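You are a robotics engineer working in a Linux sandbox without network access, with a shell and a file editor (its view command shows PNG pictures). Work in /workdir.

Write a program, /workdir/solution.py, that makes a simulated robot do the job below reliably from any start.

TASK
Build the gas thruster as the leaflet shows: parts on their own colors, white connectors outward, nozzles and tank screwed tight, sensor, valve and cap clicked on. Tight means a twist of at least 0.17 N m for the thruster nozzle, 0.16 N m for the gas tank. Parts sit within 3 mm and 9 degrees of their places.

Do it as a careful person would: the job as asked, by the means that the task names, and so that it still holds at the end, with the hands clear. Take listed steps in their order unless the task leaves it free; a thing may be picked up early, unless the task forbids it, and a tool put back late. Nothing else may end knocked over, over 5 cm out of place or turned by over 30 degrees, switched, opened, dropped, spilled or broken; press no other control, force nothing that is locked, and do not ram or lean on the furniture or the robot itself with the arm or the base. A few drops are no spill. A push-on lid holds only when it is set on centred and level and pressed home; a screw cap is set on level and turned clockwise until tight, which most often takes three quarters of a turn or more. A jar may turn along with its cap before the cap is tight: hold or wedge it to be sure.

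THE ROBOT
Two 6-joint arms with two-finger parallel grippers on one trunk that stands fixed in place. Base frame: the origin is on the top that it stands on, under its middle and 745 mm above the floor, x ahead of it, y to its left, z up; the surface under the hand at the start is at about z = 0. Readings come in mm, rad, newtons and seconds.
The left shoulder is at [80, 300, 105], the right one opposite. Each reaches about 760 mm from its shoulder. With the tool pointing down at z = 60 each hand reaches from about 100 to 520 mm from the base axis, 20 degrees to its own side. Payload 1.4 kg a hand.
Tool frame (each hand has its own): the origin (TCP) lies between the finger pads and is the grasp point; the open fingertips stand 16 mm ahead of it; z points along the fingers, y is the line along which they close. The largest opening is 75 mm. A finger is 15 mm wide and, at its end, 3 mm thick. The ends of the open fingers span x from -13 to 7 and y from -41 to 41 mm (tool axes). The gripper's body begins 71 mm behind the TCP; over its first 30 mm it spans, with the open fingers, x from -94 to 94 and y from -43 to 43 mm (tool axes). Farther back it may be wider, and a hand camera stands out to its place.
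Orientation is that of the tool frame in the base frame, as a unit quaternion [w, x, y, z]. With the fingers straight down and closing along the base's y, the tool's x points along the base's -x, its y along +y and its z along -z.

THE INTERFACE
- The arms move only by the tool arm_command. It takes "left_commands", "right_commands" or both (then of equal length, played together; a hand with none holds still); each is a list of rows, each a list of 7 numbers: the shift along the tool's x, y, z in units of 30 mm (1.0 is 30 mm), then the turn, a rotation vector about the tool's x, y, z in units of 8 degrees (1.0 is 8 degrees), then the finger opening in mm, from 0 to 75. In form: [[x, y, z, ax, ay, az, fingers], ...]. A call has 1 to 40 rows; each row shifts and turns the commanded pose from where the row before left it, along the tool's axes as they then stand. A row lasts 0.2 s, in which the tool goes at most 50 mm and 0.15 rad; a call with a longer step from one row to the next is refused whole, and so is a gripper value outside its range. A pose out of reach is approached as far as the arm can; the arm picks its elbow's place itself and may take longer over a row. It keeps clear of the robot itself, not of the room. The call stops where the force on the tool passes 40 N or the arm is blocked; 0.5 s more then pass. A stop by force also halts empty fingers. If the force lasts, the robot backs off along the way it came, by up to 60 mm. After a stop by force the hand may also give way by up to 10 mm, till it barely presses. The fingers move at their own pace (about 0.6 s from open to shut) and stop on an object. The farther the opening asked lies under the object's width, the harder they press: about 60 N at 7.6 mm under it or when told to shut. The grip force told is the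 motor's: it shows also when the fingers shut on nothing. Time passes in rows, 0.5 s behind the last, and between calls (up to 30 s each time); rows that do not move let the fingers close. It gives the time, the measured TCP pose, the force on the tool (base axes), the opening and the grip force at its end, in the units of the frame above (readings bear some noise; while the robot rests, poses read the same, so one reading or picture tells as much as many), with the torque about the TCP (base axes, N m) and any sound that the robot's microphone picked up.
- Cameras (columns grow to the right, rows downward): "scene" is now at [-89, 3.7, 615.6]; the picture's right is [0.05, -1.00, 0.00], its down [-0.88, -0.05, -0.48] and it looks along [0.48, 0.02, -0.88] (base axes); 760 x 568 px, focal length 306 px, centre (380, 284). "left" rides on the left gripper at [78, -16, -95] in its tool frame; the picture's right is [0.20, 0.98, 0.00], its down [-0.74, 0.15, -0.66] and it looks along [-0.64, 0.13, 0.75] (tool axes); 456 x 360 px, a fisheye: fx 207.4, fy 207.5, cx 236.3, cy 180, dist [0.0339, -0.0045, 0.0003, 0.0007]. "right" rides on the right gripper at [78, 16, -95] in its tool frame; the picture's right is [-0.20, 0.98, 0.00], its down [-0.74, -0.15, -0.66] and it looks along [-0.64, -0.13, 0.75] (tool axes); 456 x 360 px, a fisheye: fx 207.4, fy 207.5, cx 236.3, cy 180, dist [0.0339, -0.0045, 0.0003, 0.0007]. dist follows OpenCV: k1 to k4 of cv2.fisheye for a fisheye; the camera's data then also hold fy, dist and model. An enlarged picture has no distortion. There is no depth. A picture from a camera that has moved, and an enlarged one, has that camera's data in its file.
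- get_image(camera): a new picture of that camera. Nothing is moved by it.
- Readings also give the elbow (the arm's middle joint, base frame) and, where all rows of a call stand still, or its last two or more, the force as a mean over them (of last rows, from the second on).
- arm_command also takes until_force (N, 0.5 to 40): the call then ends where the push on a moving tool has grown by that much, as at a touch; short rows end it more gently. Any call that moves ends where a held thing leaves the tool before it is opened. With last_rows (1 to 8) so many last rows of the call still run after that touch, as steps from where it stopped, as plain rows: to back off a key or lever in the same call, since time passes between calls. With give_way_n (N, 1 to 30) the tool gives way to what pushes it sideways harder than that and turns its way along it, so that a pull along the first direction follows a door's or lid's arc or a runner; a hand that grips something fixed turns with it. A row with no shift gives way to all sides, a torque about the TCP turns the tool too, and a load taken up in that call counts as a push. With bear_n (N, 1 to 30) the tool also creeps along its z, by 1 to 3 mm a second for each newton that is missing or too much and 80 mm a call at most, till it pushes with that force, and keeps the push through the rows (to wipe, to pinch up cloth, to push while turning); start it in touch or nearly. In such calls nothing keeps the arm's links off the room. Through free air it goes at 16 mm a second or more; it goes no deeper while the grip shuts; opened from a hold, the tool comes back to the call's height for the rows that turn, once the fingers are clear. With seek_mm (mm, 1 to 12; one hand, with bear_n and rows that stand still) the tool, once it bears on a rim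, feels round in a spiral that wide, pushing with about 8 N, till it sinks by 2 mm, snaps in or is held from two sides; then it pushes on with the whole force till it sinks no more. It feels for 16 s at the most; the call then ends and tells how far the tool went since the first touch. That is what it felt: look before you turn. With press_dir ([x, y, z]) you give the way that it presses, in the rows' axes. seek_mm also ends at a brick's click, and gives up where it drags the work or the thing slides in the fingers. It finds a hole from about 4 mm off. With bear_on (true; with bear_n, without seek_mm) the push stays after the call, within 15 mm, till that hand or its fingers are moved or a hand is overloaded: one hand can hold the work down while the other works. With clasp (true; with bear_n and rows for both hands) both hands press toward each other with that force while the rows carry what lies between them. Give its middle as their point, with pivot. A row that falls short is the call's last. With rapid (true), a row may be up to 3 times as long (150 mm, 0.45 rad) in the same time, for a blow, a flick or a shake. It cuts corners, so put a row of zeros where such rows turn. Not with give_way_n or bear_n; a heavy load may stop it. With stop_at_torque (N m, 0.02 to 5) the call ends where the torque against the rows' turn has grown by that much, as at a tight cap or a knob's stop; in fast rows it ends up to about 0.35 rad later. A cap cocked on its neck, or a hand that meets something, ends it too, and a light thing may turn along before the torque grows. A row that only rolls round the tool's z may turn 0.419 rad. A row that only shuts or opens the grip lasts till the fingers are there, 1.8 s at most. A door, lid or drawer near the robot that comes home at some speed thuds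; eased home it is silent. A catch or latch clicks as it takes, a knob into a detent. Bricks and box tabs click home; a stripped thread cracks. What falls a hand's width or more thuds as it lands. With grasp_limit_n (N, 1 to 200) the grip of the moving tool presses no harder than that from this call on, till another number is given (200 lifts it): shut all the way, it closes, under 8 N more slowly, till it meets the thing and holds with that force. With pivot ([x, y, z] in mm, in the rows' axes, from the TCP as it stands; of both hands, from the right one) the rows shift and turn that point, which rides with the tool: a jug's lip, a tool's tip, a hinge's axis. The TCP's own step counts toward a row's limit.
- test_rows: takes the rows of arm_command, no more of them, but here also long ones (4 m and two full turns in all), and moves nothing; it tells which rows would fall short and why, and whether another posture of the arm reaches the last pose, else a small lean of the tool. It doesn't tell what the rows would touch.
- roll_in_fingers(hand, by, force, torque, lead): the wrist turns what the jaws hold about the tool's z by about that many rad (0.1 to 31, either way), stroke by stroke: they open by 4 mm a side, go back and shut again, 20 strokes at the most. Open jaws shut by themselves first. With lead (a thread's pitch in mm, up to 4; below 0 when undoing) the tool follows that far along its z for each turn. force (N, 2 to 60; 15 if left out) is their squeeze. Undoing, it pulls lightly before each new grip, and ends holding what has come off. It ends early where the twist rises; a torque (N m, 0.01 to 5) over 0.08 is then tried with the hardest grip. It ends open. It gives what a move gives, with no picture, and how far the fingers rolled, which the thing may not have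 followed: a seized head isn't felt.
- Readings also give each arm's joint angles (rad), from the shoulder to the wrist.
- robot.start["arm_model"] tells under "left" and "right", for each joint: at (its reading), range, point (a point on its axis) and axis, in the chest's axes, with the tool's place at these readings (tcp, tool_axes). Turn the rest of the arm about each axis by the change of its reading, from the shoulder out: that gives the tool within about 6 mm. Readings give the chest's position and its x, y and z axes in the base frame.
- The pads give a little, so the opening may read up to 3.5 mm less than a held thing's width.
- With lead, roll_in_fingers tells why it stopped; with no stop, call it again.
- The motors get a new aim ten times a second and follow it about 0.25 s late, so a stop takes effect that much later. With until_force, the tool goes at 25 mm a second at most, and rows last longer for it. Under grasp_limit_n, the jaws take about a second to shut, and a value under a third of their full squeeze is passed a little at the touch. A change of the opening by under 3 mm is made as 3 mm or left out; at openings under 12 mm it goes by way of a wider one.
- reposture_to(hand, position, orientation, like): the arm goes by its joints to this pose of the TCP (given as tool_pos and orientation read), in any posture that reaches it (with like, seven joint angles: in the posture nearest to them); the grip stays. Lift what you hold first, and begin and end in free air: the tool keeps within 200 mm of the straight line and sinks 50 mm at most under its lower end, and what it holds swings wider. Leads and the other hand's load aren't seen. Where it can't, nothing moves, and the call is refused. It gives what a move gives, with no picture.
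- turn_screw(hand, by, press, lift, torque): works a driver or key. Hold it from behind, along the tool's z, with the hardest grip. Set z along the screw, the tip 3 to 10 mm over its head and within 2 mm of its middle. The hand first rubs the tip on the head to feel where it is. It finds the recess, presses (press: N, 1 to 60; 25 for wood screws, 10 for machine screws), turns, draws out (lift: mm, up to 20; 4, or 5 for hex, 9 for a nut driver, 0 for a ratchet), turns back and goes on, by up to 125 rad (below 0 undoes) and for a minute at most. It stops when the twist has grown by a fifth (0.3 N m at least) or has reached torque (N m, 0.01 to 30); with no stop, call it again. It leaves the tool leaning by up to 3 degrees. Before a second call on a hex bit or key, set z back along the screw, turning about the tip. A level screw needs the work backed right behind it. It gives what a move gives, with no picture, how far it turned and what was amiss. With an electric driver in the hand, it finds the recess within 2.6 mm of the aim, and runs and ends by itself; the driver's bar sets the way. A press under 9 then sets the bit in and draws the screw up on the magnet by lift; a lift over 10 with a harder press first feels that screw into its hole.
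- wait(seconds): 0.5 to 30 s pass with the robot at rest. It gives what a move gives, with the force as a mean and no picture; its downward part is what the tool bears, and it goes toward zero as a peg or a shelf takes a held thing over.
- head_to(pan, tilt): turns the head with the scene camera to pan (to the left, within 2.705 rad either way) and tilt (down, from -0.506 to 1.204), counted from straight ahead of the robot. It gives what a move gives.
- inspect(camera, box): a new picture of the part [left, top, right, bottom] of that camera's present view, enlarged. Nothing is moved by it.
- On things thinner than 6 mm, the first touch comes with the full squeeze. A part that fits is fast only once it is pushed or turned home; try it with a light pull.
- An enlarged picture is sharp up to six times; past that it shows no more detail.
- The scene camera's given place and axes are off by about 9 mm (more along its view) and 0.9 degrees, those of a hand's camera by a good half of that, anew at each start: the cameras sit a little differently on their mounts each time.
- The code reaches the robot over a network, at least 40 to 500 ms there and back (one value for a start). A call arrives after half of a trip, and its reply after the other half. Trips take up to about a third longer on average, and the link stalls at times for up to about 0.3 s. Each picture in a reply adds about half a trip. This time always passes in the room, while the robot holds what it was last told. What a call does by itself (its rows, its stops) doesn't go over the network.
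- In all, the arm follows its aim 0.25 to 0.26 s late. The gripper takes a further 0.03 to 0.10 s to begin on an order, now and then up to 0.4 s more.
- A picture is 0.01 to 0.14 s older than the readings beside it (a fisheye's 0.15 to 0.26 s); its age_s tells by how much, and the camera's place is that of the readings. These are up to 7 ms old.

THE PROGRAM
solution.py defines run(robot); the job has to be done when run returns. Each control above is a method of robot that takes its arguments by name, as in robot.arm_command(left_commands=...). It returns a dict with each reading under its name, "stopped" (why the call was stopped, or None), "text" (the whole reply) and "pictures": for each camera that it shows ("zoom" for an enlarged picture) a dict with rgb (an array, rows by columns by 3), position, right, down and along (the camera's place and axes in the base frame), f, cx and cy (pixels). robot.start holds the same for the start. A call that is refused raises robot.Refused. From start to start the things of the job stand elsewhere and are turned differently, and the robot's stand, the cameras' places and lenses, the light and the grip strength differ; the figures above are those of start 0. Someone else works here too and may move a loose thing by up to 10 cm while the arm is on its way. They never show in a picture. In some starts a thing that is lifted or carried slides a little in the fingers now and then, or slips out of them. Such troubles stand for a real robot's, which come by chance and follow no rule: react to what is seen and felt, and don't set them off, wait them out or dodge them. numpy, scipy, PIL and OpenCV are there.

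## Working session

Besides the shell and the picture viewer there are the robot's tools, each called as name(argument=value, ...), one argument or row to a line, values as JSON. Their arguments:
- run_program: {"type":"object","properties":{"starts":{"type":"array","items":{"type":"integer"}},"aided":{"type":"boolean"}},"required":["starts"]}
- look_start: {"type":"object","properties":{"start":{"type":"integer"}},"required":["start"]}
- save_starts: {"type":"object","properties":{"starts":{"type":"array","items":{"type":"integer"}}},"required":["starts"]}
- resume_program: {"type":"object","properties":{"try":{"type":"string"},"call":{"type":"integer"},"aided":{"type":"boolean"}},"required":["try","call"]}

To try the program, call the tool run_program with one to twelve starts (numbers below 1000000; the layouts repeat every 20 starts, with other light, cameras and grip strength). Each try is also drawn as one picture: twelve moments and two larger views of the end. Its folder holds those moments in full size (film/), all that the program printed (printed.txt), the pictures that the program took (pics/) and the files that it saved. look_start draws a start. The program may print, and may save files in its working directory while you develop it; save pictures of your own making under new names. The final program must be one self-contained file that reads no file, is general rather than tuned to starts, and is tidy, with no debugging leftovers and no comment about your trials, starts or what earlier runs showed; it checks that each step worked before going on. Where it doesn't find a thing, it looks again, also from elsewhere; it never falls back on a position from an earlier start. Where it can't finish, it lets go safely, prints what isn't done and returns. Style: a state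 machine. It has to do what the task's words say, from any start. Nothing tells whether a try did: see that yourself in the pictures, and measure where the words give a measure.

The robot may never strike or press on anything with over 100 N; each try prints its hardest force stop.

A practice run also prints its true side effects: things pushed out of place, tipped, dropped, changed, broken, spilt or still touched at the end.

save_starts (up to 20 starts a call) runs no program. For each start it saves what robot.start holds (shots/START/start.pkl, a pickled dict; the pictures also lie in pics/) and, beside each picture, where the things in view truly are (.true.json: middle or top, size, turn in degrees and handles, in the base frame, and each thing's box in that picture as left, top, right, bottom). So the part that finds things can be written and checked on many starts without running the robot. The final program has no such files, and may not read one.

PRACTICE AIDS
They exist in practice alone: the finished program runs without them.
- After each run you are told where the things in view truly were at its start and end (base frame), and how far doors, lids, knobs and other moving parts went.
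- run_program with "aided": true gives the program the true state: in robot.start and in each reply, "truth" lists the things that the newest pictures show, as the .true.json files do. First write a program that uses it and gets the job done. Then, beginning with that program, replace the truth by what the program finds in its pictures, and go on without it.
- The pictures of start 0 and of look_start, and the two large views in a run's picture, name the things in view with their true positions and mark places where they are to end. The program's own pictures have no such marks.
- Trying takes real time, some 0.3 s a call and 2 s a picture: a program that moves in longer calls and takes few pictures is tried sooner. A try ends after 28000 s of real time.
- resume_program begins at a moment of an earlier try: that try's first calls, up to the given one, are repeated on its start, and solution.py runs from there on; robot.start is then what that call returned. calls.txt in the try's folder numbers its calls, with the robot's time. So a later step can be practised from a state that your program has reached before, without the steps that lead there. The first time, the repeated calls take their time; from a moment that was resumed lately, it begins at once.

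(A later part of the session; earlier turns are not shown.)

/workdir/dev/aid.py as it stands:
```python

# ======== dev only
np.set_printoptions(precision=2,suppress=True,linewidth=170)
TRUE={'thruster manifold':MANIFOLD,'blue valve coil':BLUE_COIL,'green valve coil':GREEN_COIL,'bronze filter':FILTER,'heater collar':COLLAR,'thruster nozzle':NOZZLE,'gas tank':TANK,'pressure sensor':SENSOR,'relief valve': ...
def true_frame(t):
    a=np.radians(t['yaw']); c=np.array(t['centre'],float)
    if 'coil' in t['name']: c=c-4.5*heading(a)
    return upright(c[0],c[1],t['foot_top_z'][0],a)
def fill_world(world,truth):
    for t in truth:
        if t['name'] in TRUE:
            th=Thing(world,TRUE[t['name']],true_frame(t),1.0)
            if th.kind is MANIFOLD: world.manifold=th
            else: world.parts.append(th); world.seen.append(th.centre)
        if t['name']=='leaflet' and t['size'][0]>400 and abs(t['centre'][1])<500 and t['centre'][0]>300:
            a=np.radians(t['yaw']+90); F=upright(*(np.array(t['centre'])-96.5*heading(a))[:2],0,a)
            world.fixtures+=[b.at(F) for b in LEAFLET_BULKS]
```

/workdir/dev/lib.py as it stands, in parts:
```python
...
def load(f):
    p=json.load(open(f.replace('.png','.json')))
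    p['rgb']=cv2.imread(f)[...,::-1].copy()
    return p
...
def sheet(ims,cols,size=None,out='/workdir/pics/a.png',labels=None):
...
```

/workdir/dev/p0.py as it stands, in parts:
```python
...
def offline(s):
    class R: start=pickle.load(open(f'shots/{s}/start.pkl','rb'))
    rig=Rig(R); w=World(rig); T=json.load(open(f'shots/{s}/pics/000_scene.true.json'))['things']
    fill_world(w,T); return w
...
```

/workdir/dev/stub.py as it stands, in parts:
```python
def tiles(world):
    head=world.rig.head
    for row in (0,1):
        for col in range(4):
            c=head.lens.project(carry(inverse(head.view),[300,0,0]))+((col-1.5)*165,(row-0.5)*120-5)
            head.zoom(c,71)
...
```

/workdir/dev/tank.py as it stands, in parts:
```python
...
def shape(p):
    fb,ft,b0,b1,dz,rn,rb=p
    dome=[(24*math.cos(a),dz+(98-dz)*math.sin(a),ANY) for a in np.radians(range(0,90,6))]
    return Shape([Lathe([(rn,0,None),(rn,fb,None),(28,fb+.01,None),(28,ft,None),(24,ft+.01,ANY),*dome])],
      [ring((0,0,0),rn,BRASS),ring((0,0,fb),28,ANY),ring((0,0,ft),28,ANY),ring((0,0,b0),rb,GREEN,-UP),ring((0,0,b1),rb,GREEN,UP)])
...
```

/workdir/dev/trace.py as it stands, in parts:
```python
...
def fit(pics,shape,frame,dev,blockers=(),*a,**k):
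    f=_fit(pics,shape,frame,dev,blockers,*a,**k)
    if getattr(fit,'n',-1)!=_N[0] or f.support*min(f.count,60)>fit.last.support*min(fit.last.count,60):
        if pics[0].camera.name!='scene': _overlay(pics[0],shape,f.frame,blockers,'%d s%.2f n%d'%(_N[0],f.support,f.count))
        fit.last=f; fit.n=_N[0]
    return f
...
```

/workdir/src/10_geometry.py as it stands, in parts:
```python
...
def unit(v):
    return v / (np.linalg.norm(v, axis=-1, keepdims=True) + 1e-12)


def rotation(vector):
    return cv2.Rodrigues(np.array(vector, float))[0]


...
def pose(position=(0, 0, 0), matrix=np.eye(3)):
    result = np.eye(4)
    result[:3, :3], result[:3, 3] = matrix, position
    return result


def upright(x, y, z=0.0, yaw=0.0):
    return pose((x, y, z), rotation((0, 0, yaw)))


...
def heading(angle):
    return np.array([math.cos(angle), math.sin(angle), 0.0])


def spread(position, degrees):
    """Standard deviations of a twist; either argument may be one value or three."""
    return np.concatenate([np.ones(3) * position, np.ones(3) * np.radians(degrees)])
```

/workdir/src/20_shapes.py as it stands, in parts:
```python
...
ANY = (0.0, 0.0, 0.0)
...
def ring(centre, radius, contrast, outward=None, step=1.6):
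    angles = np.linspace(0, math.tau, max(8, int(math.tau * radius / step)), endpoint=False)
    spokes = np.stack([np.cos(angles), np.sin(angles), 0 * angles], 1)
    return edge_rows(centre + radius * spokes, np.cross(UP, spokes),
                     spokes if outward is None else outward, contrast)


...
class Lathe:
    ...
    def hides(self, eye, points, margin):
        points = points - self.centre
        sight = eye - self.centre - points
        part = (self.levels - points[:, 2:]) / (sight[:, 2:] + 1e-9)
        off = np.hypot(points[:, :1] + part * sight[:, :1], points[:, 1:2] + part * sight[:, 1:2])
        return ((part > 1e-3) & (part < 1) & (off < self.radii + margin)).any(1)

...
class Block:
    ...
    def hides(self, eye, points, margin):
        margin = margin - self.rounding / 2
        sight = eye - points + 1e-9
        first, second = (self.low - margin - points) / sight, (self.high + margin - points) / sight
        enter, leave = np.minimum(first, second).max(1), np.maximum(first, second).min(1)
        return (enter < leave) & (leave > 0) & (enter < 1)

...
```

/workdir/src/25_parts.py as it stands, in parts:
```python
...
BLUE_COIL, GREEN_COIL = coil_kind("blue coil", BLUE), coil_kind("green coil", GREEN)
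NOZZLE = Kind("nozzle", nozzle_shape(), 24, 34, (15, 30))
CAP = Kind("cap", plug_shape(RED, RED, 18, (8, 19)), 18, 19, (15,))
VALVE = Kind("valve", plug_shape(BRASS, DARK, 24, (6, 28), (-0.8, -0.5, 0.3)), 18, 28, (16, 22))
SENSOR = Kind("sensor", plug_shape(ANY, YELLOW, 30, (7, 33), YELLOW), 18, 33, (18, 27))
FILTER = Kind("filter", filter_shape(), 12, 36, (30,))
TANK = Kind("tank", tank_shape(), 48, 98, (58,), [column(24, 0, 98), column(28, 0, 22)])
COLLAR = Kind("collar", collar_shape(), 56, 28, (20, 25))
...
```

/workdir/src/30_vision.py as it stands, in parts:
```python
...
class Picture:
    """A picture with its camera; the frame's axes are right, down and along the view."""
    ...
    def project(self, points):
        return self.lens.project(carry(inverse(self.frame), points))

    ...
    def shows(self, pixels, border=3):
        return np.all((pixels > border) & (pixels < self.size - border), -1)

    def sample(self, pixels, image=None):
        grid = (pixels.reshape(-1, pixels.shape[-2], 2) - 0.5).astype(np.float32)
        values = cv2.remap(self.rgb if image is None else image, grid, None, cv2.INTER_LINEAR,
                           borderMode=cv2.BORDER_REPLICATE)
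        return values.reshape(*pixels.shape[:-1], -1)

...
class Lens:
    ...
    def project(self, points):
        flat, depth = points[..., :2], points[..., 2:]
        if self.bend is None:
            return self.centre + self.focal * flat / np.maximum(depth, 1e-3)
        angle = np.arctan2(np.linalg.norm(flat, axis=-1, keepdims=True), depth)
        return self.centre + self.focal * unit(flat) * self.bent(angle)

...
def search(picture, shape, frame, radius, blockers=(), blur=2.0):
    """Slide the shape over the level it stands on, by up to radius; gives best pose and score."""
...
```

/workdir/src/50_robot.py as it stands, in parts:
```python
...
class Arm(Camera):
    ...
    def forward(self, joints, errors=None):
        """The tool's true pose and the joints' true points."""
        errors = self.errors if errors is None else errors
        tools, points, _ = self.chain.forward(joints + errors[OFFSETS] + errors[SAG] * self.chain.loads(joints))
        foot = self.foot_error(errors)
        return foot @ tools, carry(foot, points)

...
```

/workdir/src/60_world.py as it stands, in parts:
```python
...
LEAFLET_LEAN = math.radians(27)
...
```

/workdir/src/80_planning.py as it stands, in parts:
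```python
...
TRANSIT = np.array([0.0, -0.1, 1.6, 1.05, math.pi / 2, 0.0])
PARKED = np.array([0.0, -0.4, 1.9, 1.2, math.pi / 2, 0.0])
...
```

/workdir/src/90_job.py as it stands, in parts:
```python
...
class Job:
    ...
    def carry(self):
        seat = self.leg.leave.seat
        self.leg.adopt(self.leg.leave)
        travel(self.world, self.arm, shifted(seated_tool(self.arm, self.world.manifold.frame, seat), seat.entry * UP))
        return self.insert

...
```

View /workdir/pics/a.png

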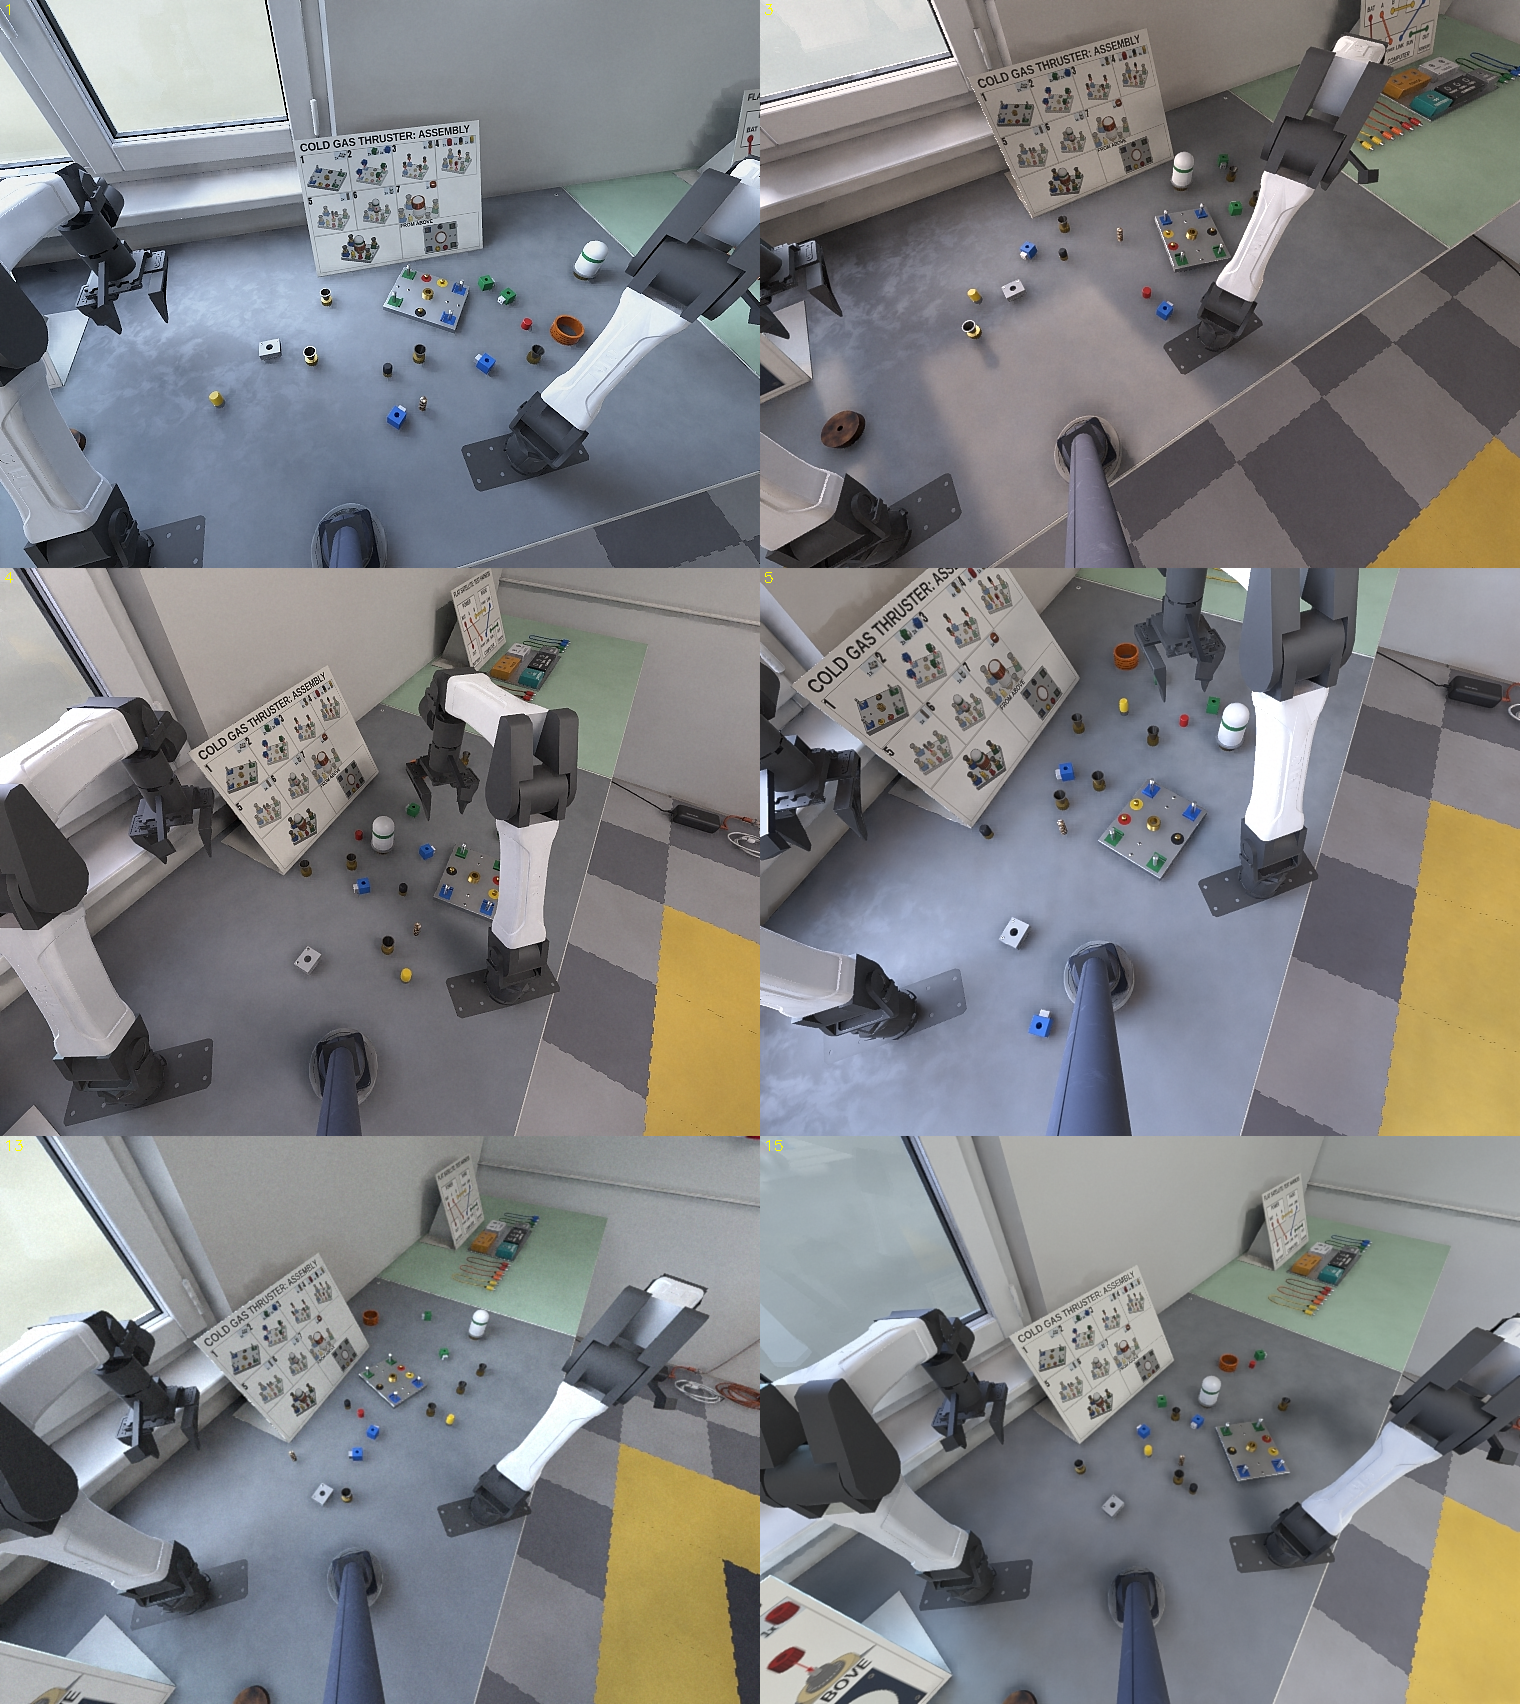

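```bash
cd /workdir && cat > dev/tiles.py <<'E'
exec(open('/workdir/dev/lib.py').read()); exec(open('/workdir/dev/aid.py').read())
def tile_sets():
    for d in sorted(glob.glob('/workdir/runs/01[89]_*')+glob.glob('/workdir/runs/02[01]_*')):
        fs=[f for f in sorted(glob.glob(d+'/pics/0[012]*_zoom.png')) if cv2.imread(f).shape[1]==760]
        T={}
        for f in sorted(glob.glob(d+'/t_00[0-3]*.json'))[:19]:
            for t in json.load(open(f)): T.setdefault((t['name'],tuple(t['centre'])),t)
        yield d,fs,list(T.values())
E
python3 - <<'E'
exec(open('/workdir/dev/tiles.py').read())
ims=[];lab=[]
names=['blue valve coil','green valve coil','thruster nozzle','thruster nozzle','thruster nozzle','bronze filter','heater collar','gas tank','pressure sensor','relief valve','fill port cap']
for d,fs,T in tile_sets():
    pics=[Picture(load(f)) for f in fs]; used=set()
    for n in names:
        best=None
        for k,t in enumerate(T):
            if t['name']!=n or k in used: continue
            for p in pics:
                u=p.project(np.array(t['centre'],float))
                m=min(u[0],760-u[0],u[1],568-u[1])
                if m>30 and (best is None or m>best[0]): best=(m,p,u,k)
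            if best: break
        if best:
            m,p,u,k=best; used.add(k); r=70
            ims.append(cv2.getRectSubPix(np.clip(p.rgb,0,255).astype(np.uint8),(2*r,2*r),tuple(map(float,u))))
        else: ims.append(np.zeros((140,140,3),np.uint8))
        lab.append(d.split('start')[1])
sheet(ims,len(names),140,labels=lab)
E
```

```text
(no output)
```

View /workdir/pics/a.png

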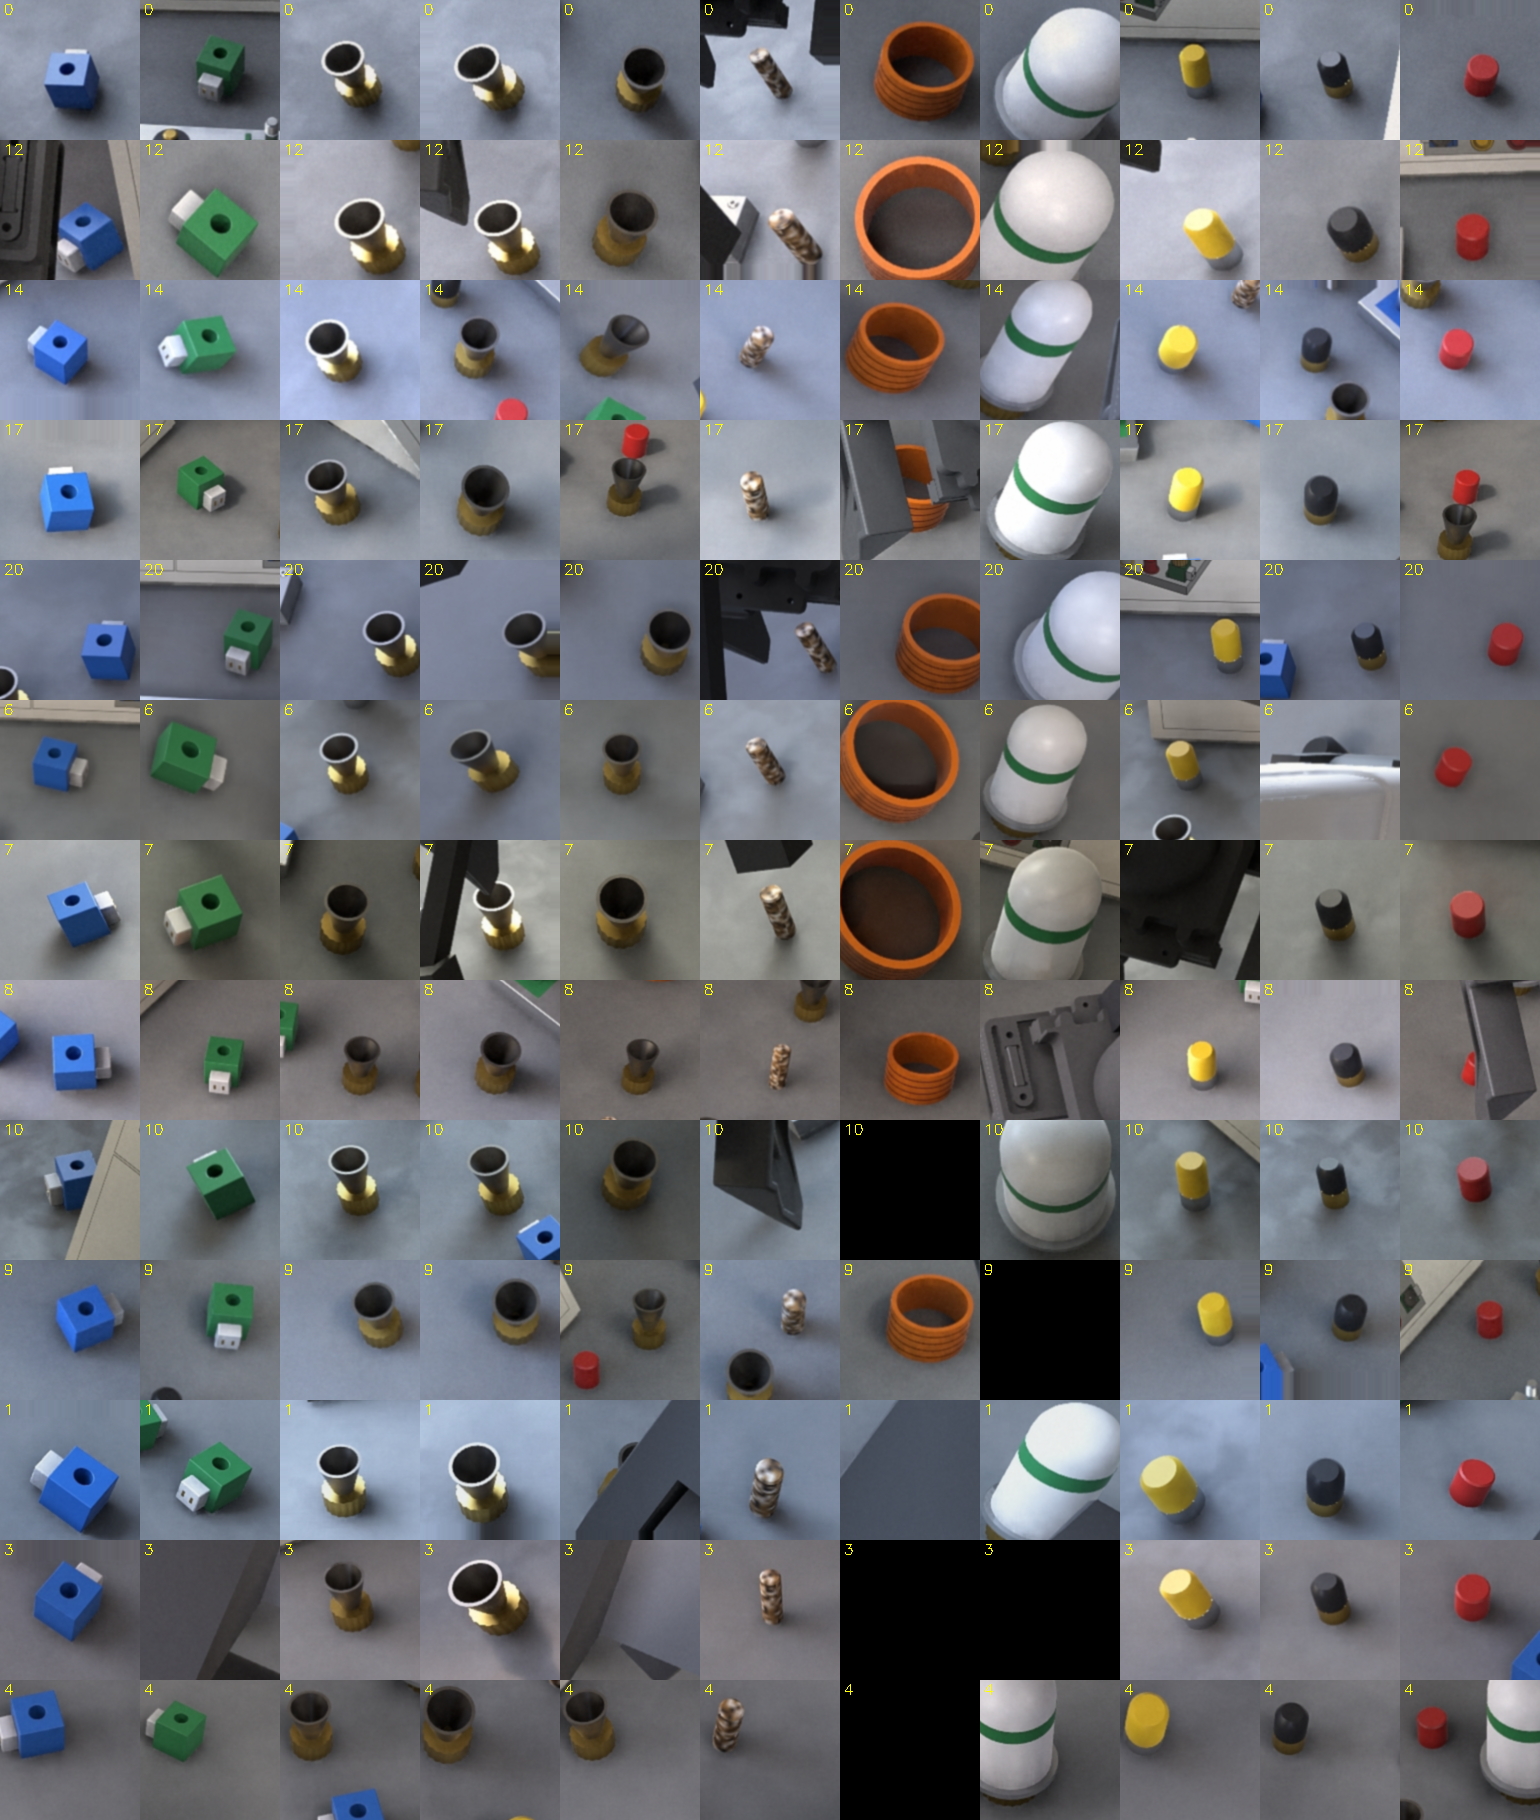

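```bash
cd /workdir && python3 - <<'E'
exec(open('/workdir/dev/tiles.py').read())
# rectify the leaflet from plain views using truth
ims=[];lab=[]
for s in (0,1,5,10,12,13):
    p=Picture(load(f'shots/{s}/pics/000_scene.png')); T=json.load(open(f'shots/{s}/pics/000_scene.true.json'))['things']
    print(s,[(t['centre'],t['yaw'],t['size']) for t in T if t['name']=='leaflet'])
    for t in T:
        if t['name']=='leaflet' and t['size'][0]>400 and abs(t['centre'][1])<500 and t['centre'][0]>300:
            a=np.radians(t['yaw']+90); F=upright(*(np.array(t['centre'])-96.5*heading(a))[:2],0,a)@pose(matrix=rotation((0,LEAFLET_LEAN,0)))
            y,z=np.meshgrid(np.arange(250,-250,-1.),np.arange(340,-40,-1.))
            P=carry(F,np.stack([0*y,y,z],-1)); ims.append(np.clip(p.sample(p.project(P)),0,255).astype(np.uint8)); lab.append(s)
sheet(ims,3,500,labels=lab)
for s in range(20):
    T=json.load(open(f'shots/{s}/pics/000_scene.true.json'))['things']; st=pickle.load(open(f'shots/{s}/start.pkl','rb'))
    print(s,st['head pan, tilt'],[(t['name'][:4],t['centre'][:2],t['yaw'],t['size']) for t in T if t['name'] not in TRUE])
E
```

```text
0 [([620.0, 101.0, 133.0], -89.0, [420.0, 193.0, 265.0])]
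1 []
5 [([549.0, 61.0, 133.0], -45.0, [420.0, 193.0, 265.0])]
10 [([458.0, -77.0, 133.0], -134.0, [420.0, 193.0, 265.0])]
12 [([547.0, 98.0, 133.0], -86.0, [420.0, 193.0, 265.0])]
13 [([563.0, 26.0, 133.0], -43.0, [420.0, 193.0, 265.0])]
0 [0.052, 1.072] [('leaf', [620.0, 101.0], -89.0, [420.0, 193.0, 265.0])]
1 [-0.239, 0.843] [('scor', [245.0, 430.0], -90.0, [56.0, 56.0, 16.0])]
2 [0.145, 0.953] [('leaf', [629.0, 170.0], -90.0, [420.0, 193.0, 265.0])]
3 [-0.546, 1.004] [('scor', [245.0, 330.0], -90.0, [56.0, 56.0, 16.0]), ('leaf', [464.0, 580.0], -90.0, [420.0, 193.0, 265.0])]
4 [-0.23, 0.878] [('leaf', [610.0, -10.0], -44.0, [420.0, 193.0, 265.0])]
5 [-0.358, 1.1] [('leaf', [549.0, 61.0], -45.0, [420.0, 193.0, 265.0])]
6 [0.056, 0.922] [('leaf', [579.0, 103.0], -89.0, [420.0, 193.0, 265.0]), ('yell', [243.0, -588.0], -90.0, [15.0, 15.0, 46.0])]
7 [0.36, 1.018] [('leaf', [629.0, 170.0], -90.0, [420.0, 193.0, 265.0])]
8 [-0.161, 0.963] [('leaf', [602.0, -6.0], -46.0, [420.0, 193.0, 265.0])]
9 [-0.251, 1.038] [('leaf', [549.0, 58.0], -46.0, [420.0, 193.0, 265.0])]
10 [0.072, 1.082] [('leaf', [458.0, -77.0], -134.0, [420.0, 193.0, 265.0])]
11 [-0.347, 1.026] [('leaf', [549.0, 59.0], -45.0, [420.0, 193.0, 265.0])]
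12 [0.028, 1.021] [('leaf', [547.0, 98.0], -86.0, [420.0, 193.0, 265.0])]
13 [-0.276, 0.934] [('leaf', [563.0, 26.0], -43.0, [420.0, 193.0, 265.0])]
14 [0.113, 1.101] [('leaf', [551.0, 40.0], -49.0, [420.0, 193.0, 265.0])]
15 [-0.12, 0.897] [('leaf', [578.0, 32.0], -45.0, [420.0, 193.0, 265.0])]
16 [-0.363, 1.009] [('leaf', [607.0, -1.0], -45.0, [420.0, 193.0, 265.0])]
17 [-0.182, 0.916] [('leaf', [607.0, -1.0], -45.0, [420.0, 193.0, 265.0])]
18 [-0.344, 0.967] [('leaf', [607.0, -1.0], -45.0, [420.0, 193.0, 265.0])]
19 [-0.618, 0.916] [('leaf', [595.0, 5.0], -45.0, [420.0, 193.0, 265.0])]
```

View /workdir/pics/a.png

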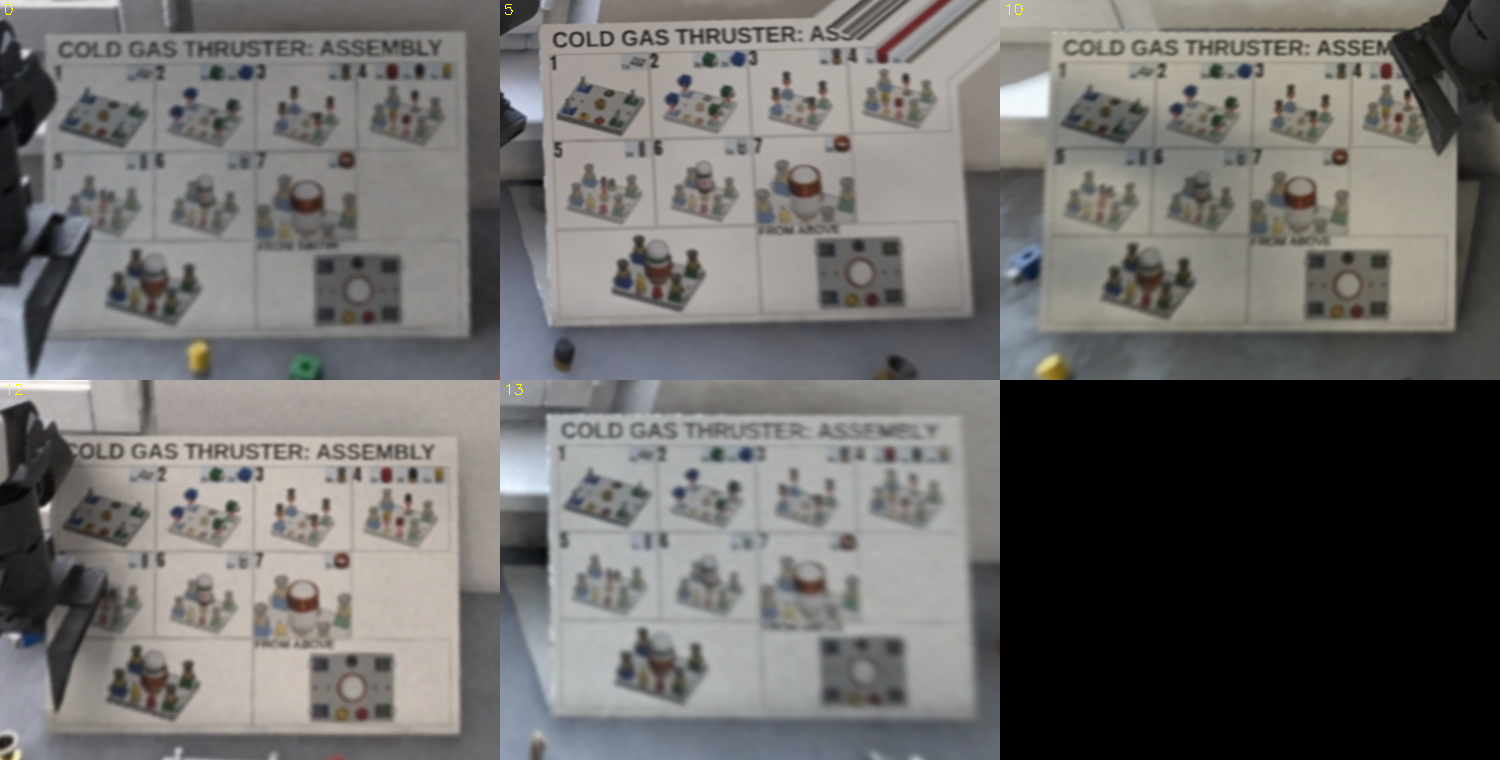

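```bash
cd /workdir && cat > dev/hue.py <<'E'
exec(open('/workdir/dev/tiles.py').read())
import collections
def band(r,a,b): return np.vstack([ring((0,0,z),r,ANY,step=r/3)[:,:3] for z in np.linspace(a,b,3)])
cube=np.array([np.roll((s*12,a,b),k)+(0,0,12) for k in range(3) for s in(-1,1) for a in (-8,8) for b in(-8,8)],float)
PATCH={BLUE_COIL:cube,GREEN_COIL:cube,NOZZLE:band(11.8,2,10),CAP:band(9,3,16),VALVE:band(9,3,8),SENSOR:band(9,14,28),FILTER:band(6,4,32),TANK:band(24,65,70),COLLAR:band(28,4,24)}
S=collections.defaultdict(list); TB=[]
for d,fs,T in tile_sets():
    p0=Picture(load(d+'/pics/000_scene.png'))
    g=np.array([[(x,y,0) for x in range(120,420,10) for y in range(-250,250,10)]],float)
    tab=np.median(p0.sample(p0.project(g))[0],0); print(d,tab)
    for f in fs:
        p=Picture(load(f)); hsv=cv2.cvtColor((p.rgb/tab).astype(np.float32),cv2.COLOR_RGB2HSV)
        h=cv2.resize(hsv,(38,28),interpolation=cv2.INTER_NEAREST).reshape(-1,3); TB.append(h)
        for t in T:
            k=TRUE.get(t['name'])
            if k not in PATCH: continue
            F=true_frame(t)
            if not p.shows(p.project(F[:3,3]),70): continue
            F2,sc=search(p,k.shape,F,30,(),2.0)
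            ft=fit([p],k.shape,F2,spread((5,5,3),(1,1,5 if not k.round else .01)))
            if ft.support<.6: continue
            P=carry(ft.frame,PATCH[k]); P=P[~k.shape.hides(ft.frame,p.eye,P+unit(p.eye-P)*1.5,0)]
            u=p.project(P).astype(int); v=hsv[u[:,1].clip(0,567),u[:,0].clip(0,759)]
            S[k.name].append((v,ft.support,ft.count,d))
for k,L in S.items():
    v=np.vstack([a for a,*_ in L]); h=(v[:,0]+60)%360-60
    print(k,len(L),'hue',np.percentile(h,[2,10,50,90,98]).round(),'sat',np.percentile(v[:,1],[2,10,50,90]),'val',np.percentile(v[:,2],[2,10,50,90]),'minmed sat',np.sort([np.median(a[:,1]) for a,*_ in L])[:3],'sup',np.percentile([l[1] for l in L],[5,50]),'n',np.percentile([l[2] for l in L],[5,50]))
TB=np.vstack(TB); print(np.percentile(TB[:,1],[50,75,90,95]))
E
python3 dev/hue.py
```

```text
/workdir/runs/018_start0 [115.32 121.65 134.37]
/workdir/runs/018_start12 [123.06 122.   125.47]
/workdir/runs/019_start14 [110.48 117.17 139.6 ]
/workdir/runs/019_start17 [146.94 152.26 161.57]
/workdir/runs/019_start20 [ 99.95 104.12 118.37]
/workdir/runs/019_start6 [101.9  101.95 101.04]
/workdir/runs/019_start7 [96.09 94.25 86.45]
/workdir/runs/019_start8 [135.48 132.71 141.93]
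/workdir/runs/020_start10 [95.78 99.92 99.16]
/workdir/runs/020_start9 [132.   139.45 155.32]
/workdir/runs/021_start1 [124.59 138.26 161.46]
/workdir/runs/021_start3 [137.07 133.04 138.94]
/workdir/runs/021_start4 [107.69 106.13 111.9 ]
blue coil 40 hue [212. 214. 217. 220. 222.] sat [0.27 0.46 0.67 0.75] val [0.49 0.64 1.2  1.72] minmed sat [0.39 0.39 0.53] sup [0.78 0.94] n [109.75 137.5 ]
green coil 38 hue [123. 130. 135. 141. 161.] sat [0.14 0.3  0.51 0.57] val [0.35 0.47 0.83 1.26] minmed sat [0.41 0.42 0.44] sup [0.64 0.94] n [ 97.7 139. ]
sensor 23 hue [40. 42. 45. 50. 57.] sat [0.14 0.35 0.71 0.81] val [0.69 0.93 1.38 1.79] minmed sat [0.56 0.59 0.6 ] sup [0.77 0.9 ] n [77.6 94. ]
valve 20 hue [ 31.  37.  40.  44. 213.] sat [0.02 0.07 0.47 0.61] val [0.39 0.49 0.67 0.96] minmed sat [0.39 0.4  0.4 ] sup [0.84 0.89] n [75.95 82.5 ]
collar 17 hue [16. 18. 21. 24. 25.] sat [0.3  0.44 0.7  0.85] val [0.5  0.65 0.98 1.3 ] minmed sat [0.54 0.55 0.58] sup [0.89 0.96] n [262. 284.]
nozzle 76 hue [34. 37. 40. 43. 51.] sat [0.09 0.21 0.49 0.63] val [0.35 0.44 0.66 0.96] minmed sat [0.36 0.37 0.38] sup [0.69 0.79] n [128.75 148.  ]
tank 19 hue [ 76. 121. 135. 140. 153.] sat [0.03 0.12 0.47 0.57] val [0.47 0.56 0.81 1.02] minmed sat [0.27 0.28 0.43] sup [0.68 0.83] n [229.6 280. ]
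filter 16 hue [ -5.  24.  30.  34. 245.] sat [0.03 0.08 0.29 0.44] val [0.36 0.46 0.8  1.29] minmed sat [0.06 0.19 0.19] sup [0.65 0.89] n [50.5 69.5]
cap 14 hue [-8. -1.  2.  4.  7.] sat [0.31 0.44 0.7  0.8 ] val [0.57 0.65 0.96 1.4 ] minmed sat [0.62 0.63 0.69] sup [0.85 0.9 ] n [89.65 96.  ]
[0.06 0.11 0.16 0.2 ]
```

```bash
cd /workdir && python3 - <<'E'
exec(open('/workdir/dev/p0.py').read().split("if __name__")[0])
w=offline(0); a=w.rig.arms[1]
for q in (PARKED,TRANSIT):
    T,P=a.forward(q); print(T[:3,3],T[:3,2],(T@a.mount)[:3,3],(T@a.mount)[:3,2]); print(P)
print(a.chain.range)
for s in range(20):
    T=json.load(open(f'shots/{s}/pics/000_scene.true.json'))['things']; st=pickle.load(open(f'shots/{s}/start.pkl','rb'))
    M=[t for t in T if t['name']=='thruster manifold']
    P=[t for t in T if t['name'] in TRUE and t['name']!='thruster manifold']
    print(s,len(P),M and M[0]['centre'],M and round(max(np.linalg.norm(np.array(t['centre'][:2])-M[0]['centre'][:2]) for t in P)),st['left_tool_pos'],st['right_tool_pos'])
E
```

```text
[ 278.18 -299.82  186.33] [ 0.41  0.   -0.91] [ 167.01 -283.65  240.16] [ 0.9  -0.13 -0.42]
[[  60.   -299.8    64.3 ]
 [  80.   -299.73  105.2 ]
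 [ -22.29 -299.77  348.57]
 [ 218.65 -299.75  423.23]
 [ 285.24 -299.78  372.27]
 [ 263.92 -299.78  323.79]]
[ 389.39 -299.82  216.3 ] [ 0.54  0.   -0.84] [ 271.56 -283.64  253.35] [ 0.95 -0.13 -0.28]
[[  60.   -299.8    64.3 ]
 [  80.   -299.73  105.2 ]
 [  54.84 -299.77  367.99]
 [ 295.98 -299.75  442.  ]
 [ 369.29 -299.78  401.28]
 [ 355.26 -299.78  350.21]]
[[-2.58  3.02]
 [-1.54  2.06]
 [ 0.3   3.05]
 [-1.54  1.54]
 [ 0.03  3.11]
 [-2.06  2.06]]
0 14 [353.0, 74.0, 24.0] 393 [396.8, 297.1, 110.5] [397.4, -296.9, 118.9]
1 14 [408.0, -250.0, 24.0] 460 [397.5, 296.5, 109.6] [187.5, -629.3, 116.8]
2 14 [204.0, 79.0, 24.0] 536 [396.7, 296.7, 109.2] [398.2, -296.9, 117.3]
3 13 [278.0, -404.0, 24.0] 499 [397.8, 296.6, 110.4] [187.3, -628.8, 117.8]
4 14 [280.0, -336.0, 24.0] 436 [387.0, 220.9, 129.6] [397.9, -297.1, 117.9]
5 14 [216.0, -169.0, 24.0] 445 [305.6, 297.4, 120.5] [398.1, -296.5, 124.6]
6 13 [178.0, 125.0, 24.0] 487 [397.1, 296.8, 108.3] [398.6, -296.9, 116.3]
7 14 [400.0, 210.0, 24.0] 390 [398.5, 296.6, 111.5] [397.7, -296.5, 117.3]
8 14 [302.0, -285.0, 24.0] 366 [305.4, 296.9, 126.3] [397.3, -297.0, 118.5]
9 14 [386.0, -145.0, 24.0] 348 [241.9, 464.1, 175.9] [397.8, -296.8, 117.3]
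10 14 [228.0, 195.0, 24.0] 402 [397.1, 296.9, 144.4] [302.7, -241.3, 181.7]
11 14 [332.0, -96.0, 24.0] 365 [305.6, 297.1, 126.0] [397.8, -296.6, 117.3]
12 14 [330.0, 107.0, 24.0] 450 [393.0, 296.7, 111.7] [397.3, -297.0, 118.6]
13 14 [481.0, -216.0, 24.0] 374 [305.4, 297.0, 126.0] [187.9, -628.9, 117.5]
14 14 [344.0, -141.0, 24.0] 403 [305.6, 296.8, 125.8] [397.3, -296.6, 118.5]
15 14 [297.0, -315.0, 24.0] 424 [305.5, 296.7, 129.5] [187.9, -629.7, 117.2]
16 13 [384.0, -116.0, 24.0] 408 [300.6, 241.9, 112.7] [397.7, -296.9, 117.8]
17 14 [435.0, -131.0, 24.0] 408 [303.8, 297.0, 140.3] [395.3, -296.8, 119.4]
18 14 [495.0, -248.0, 24.0] 430 [308.5, 295.2, 118.5] [395.0, -296.5, 120.4]
19 13 [432.0, -321.0, 24.0] 421 [305.0, 296.9, 126.9] [397.6, -296.8, 118.1]
```

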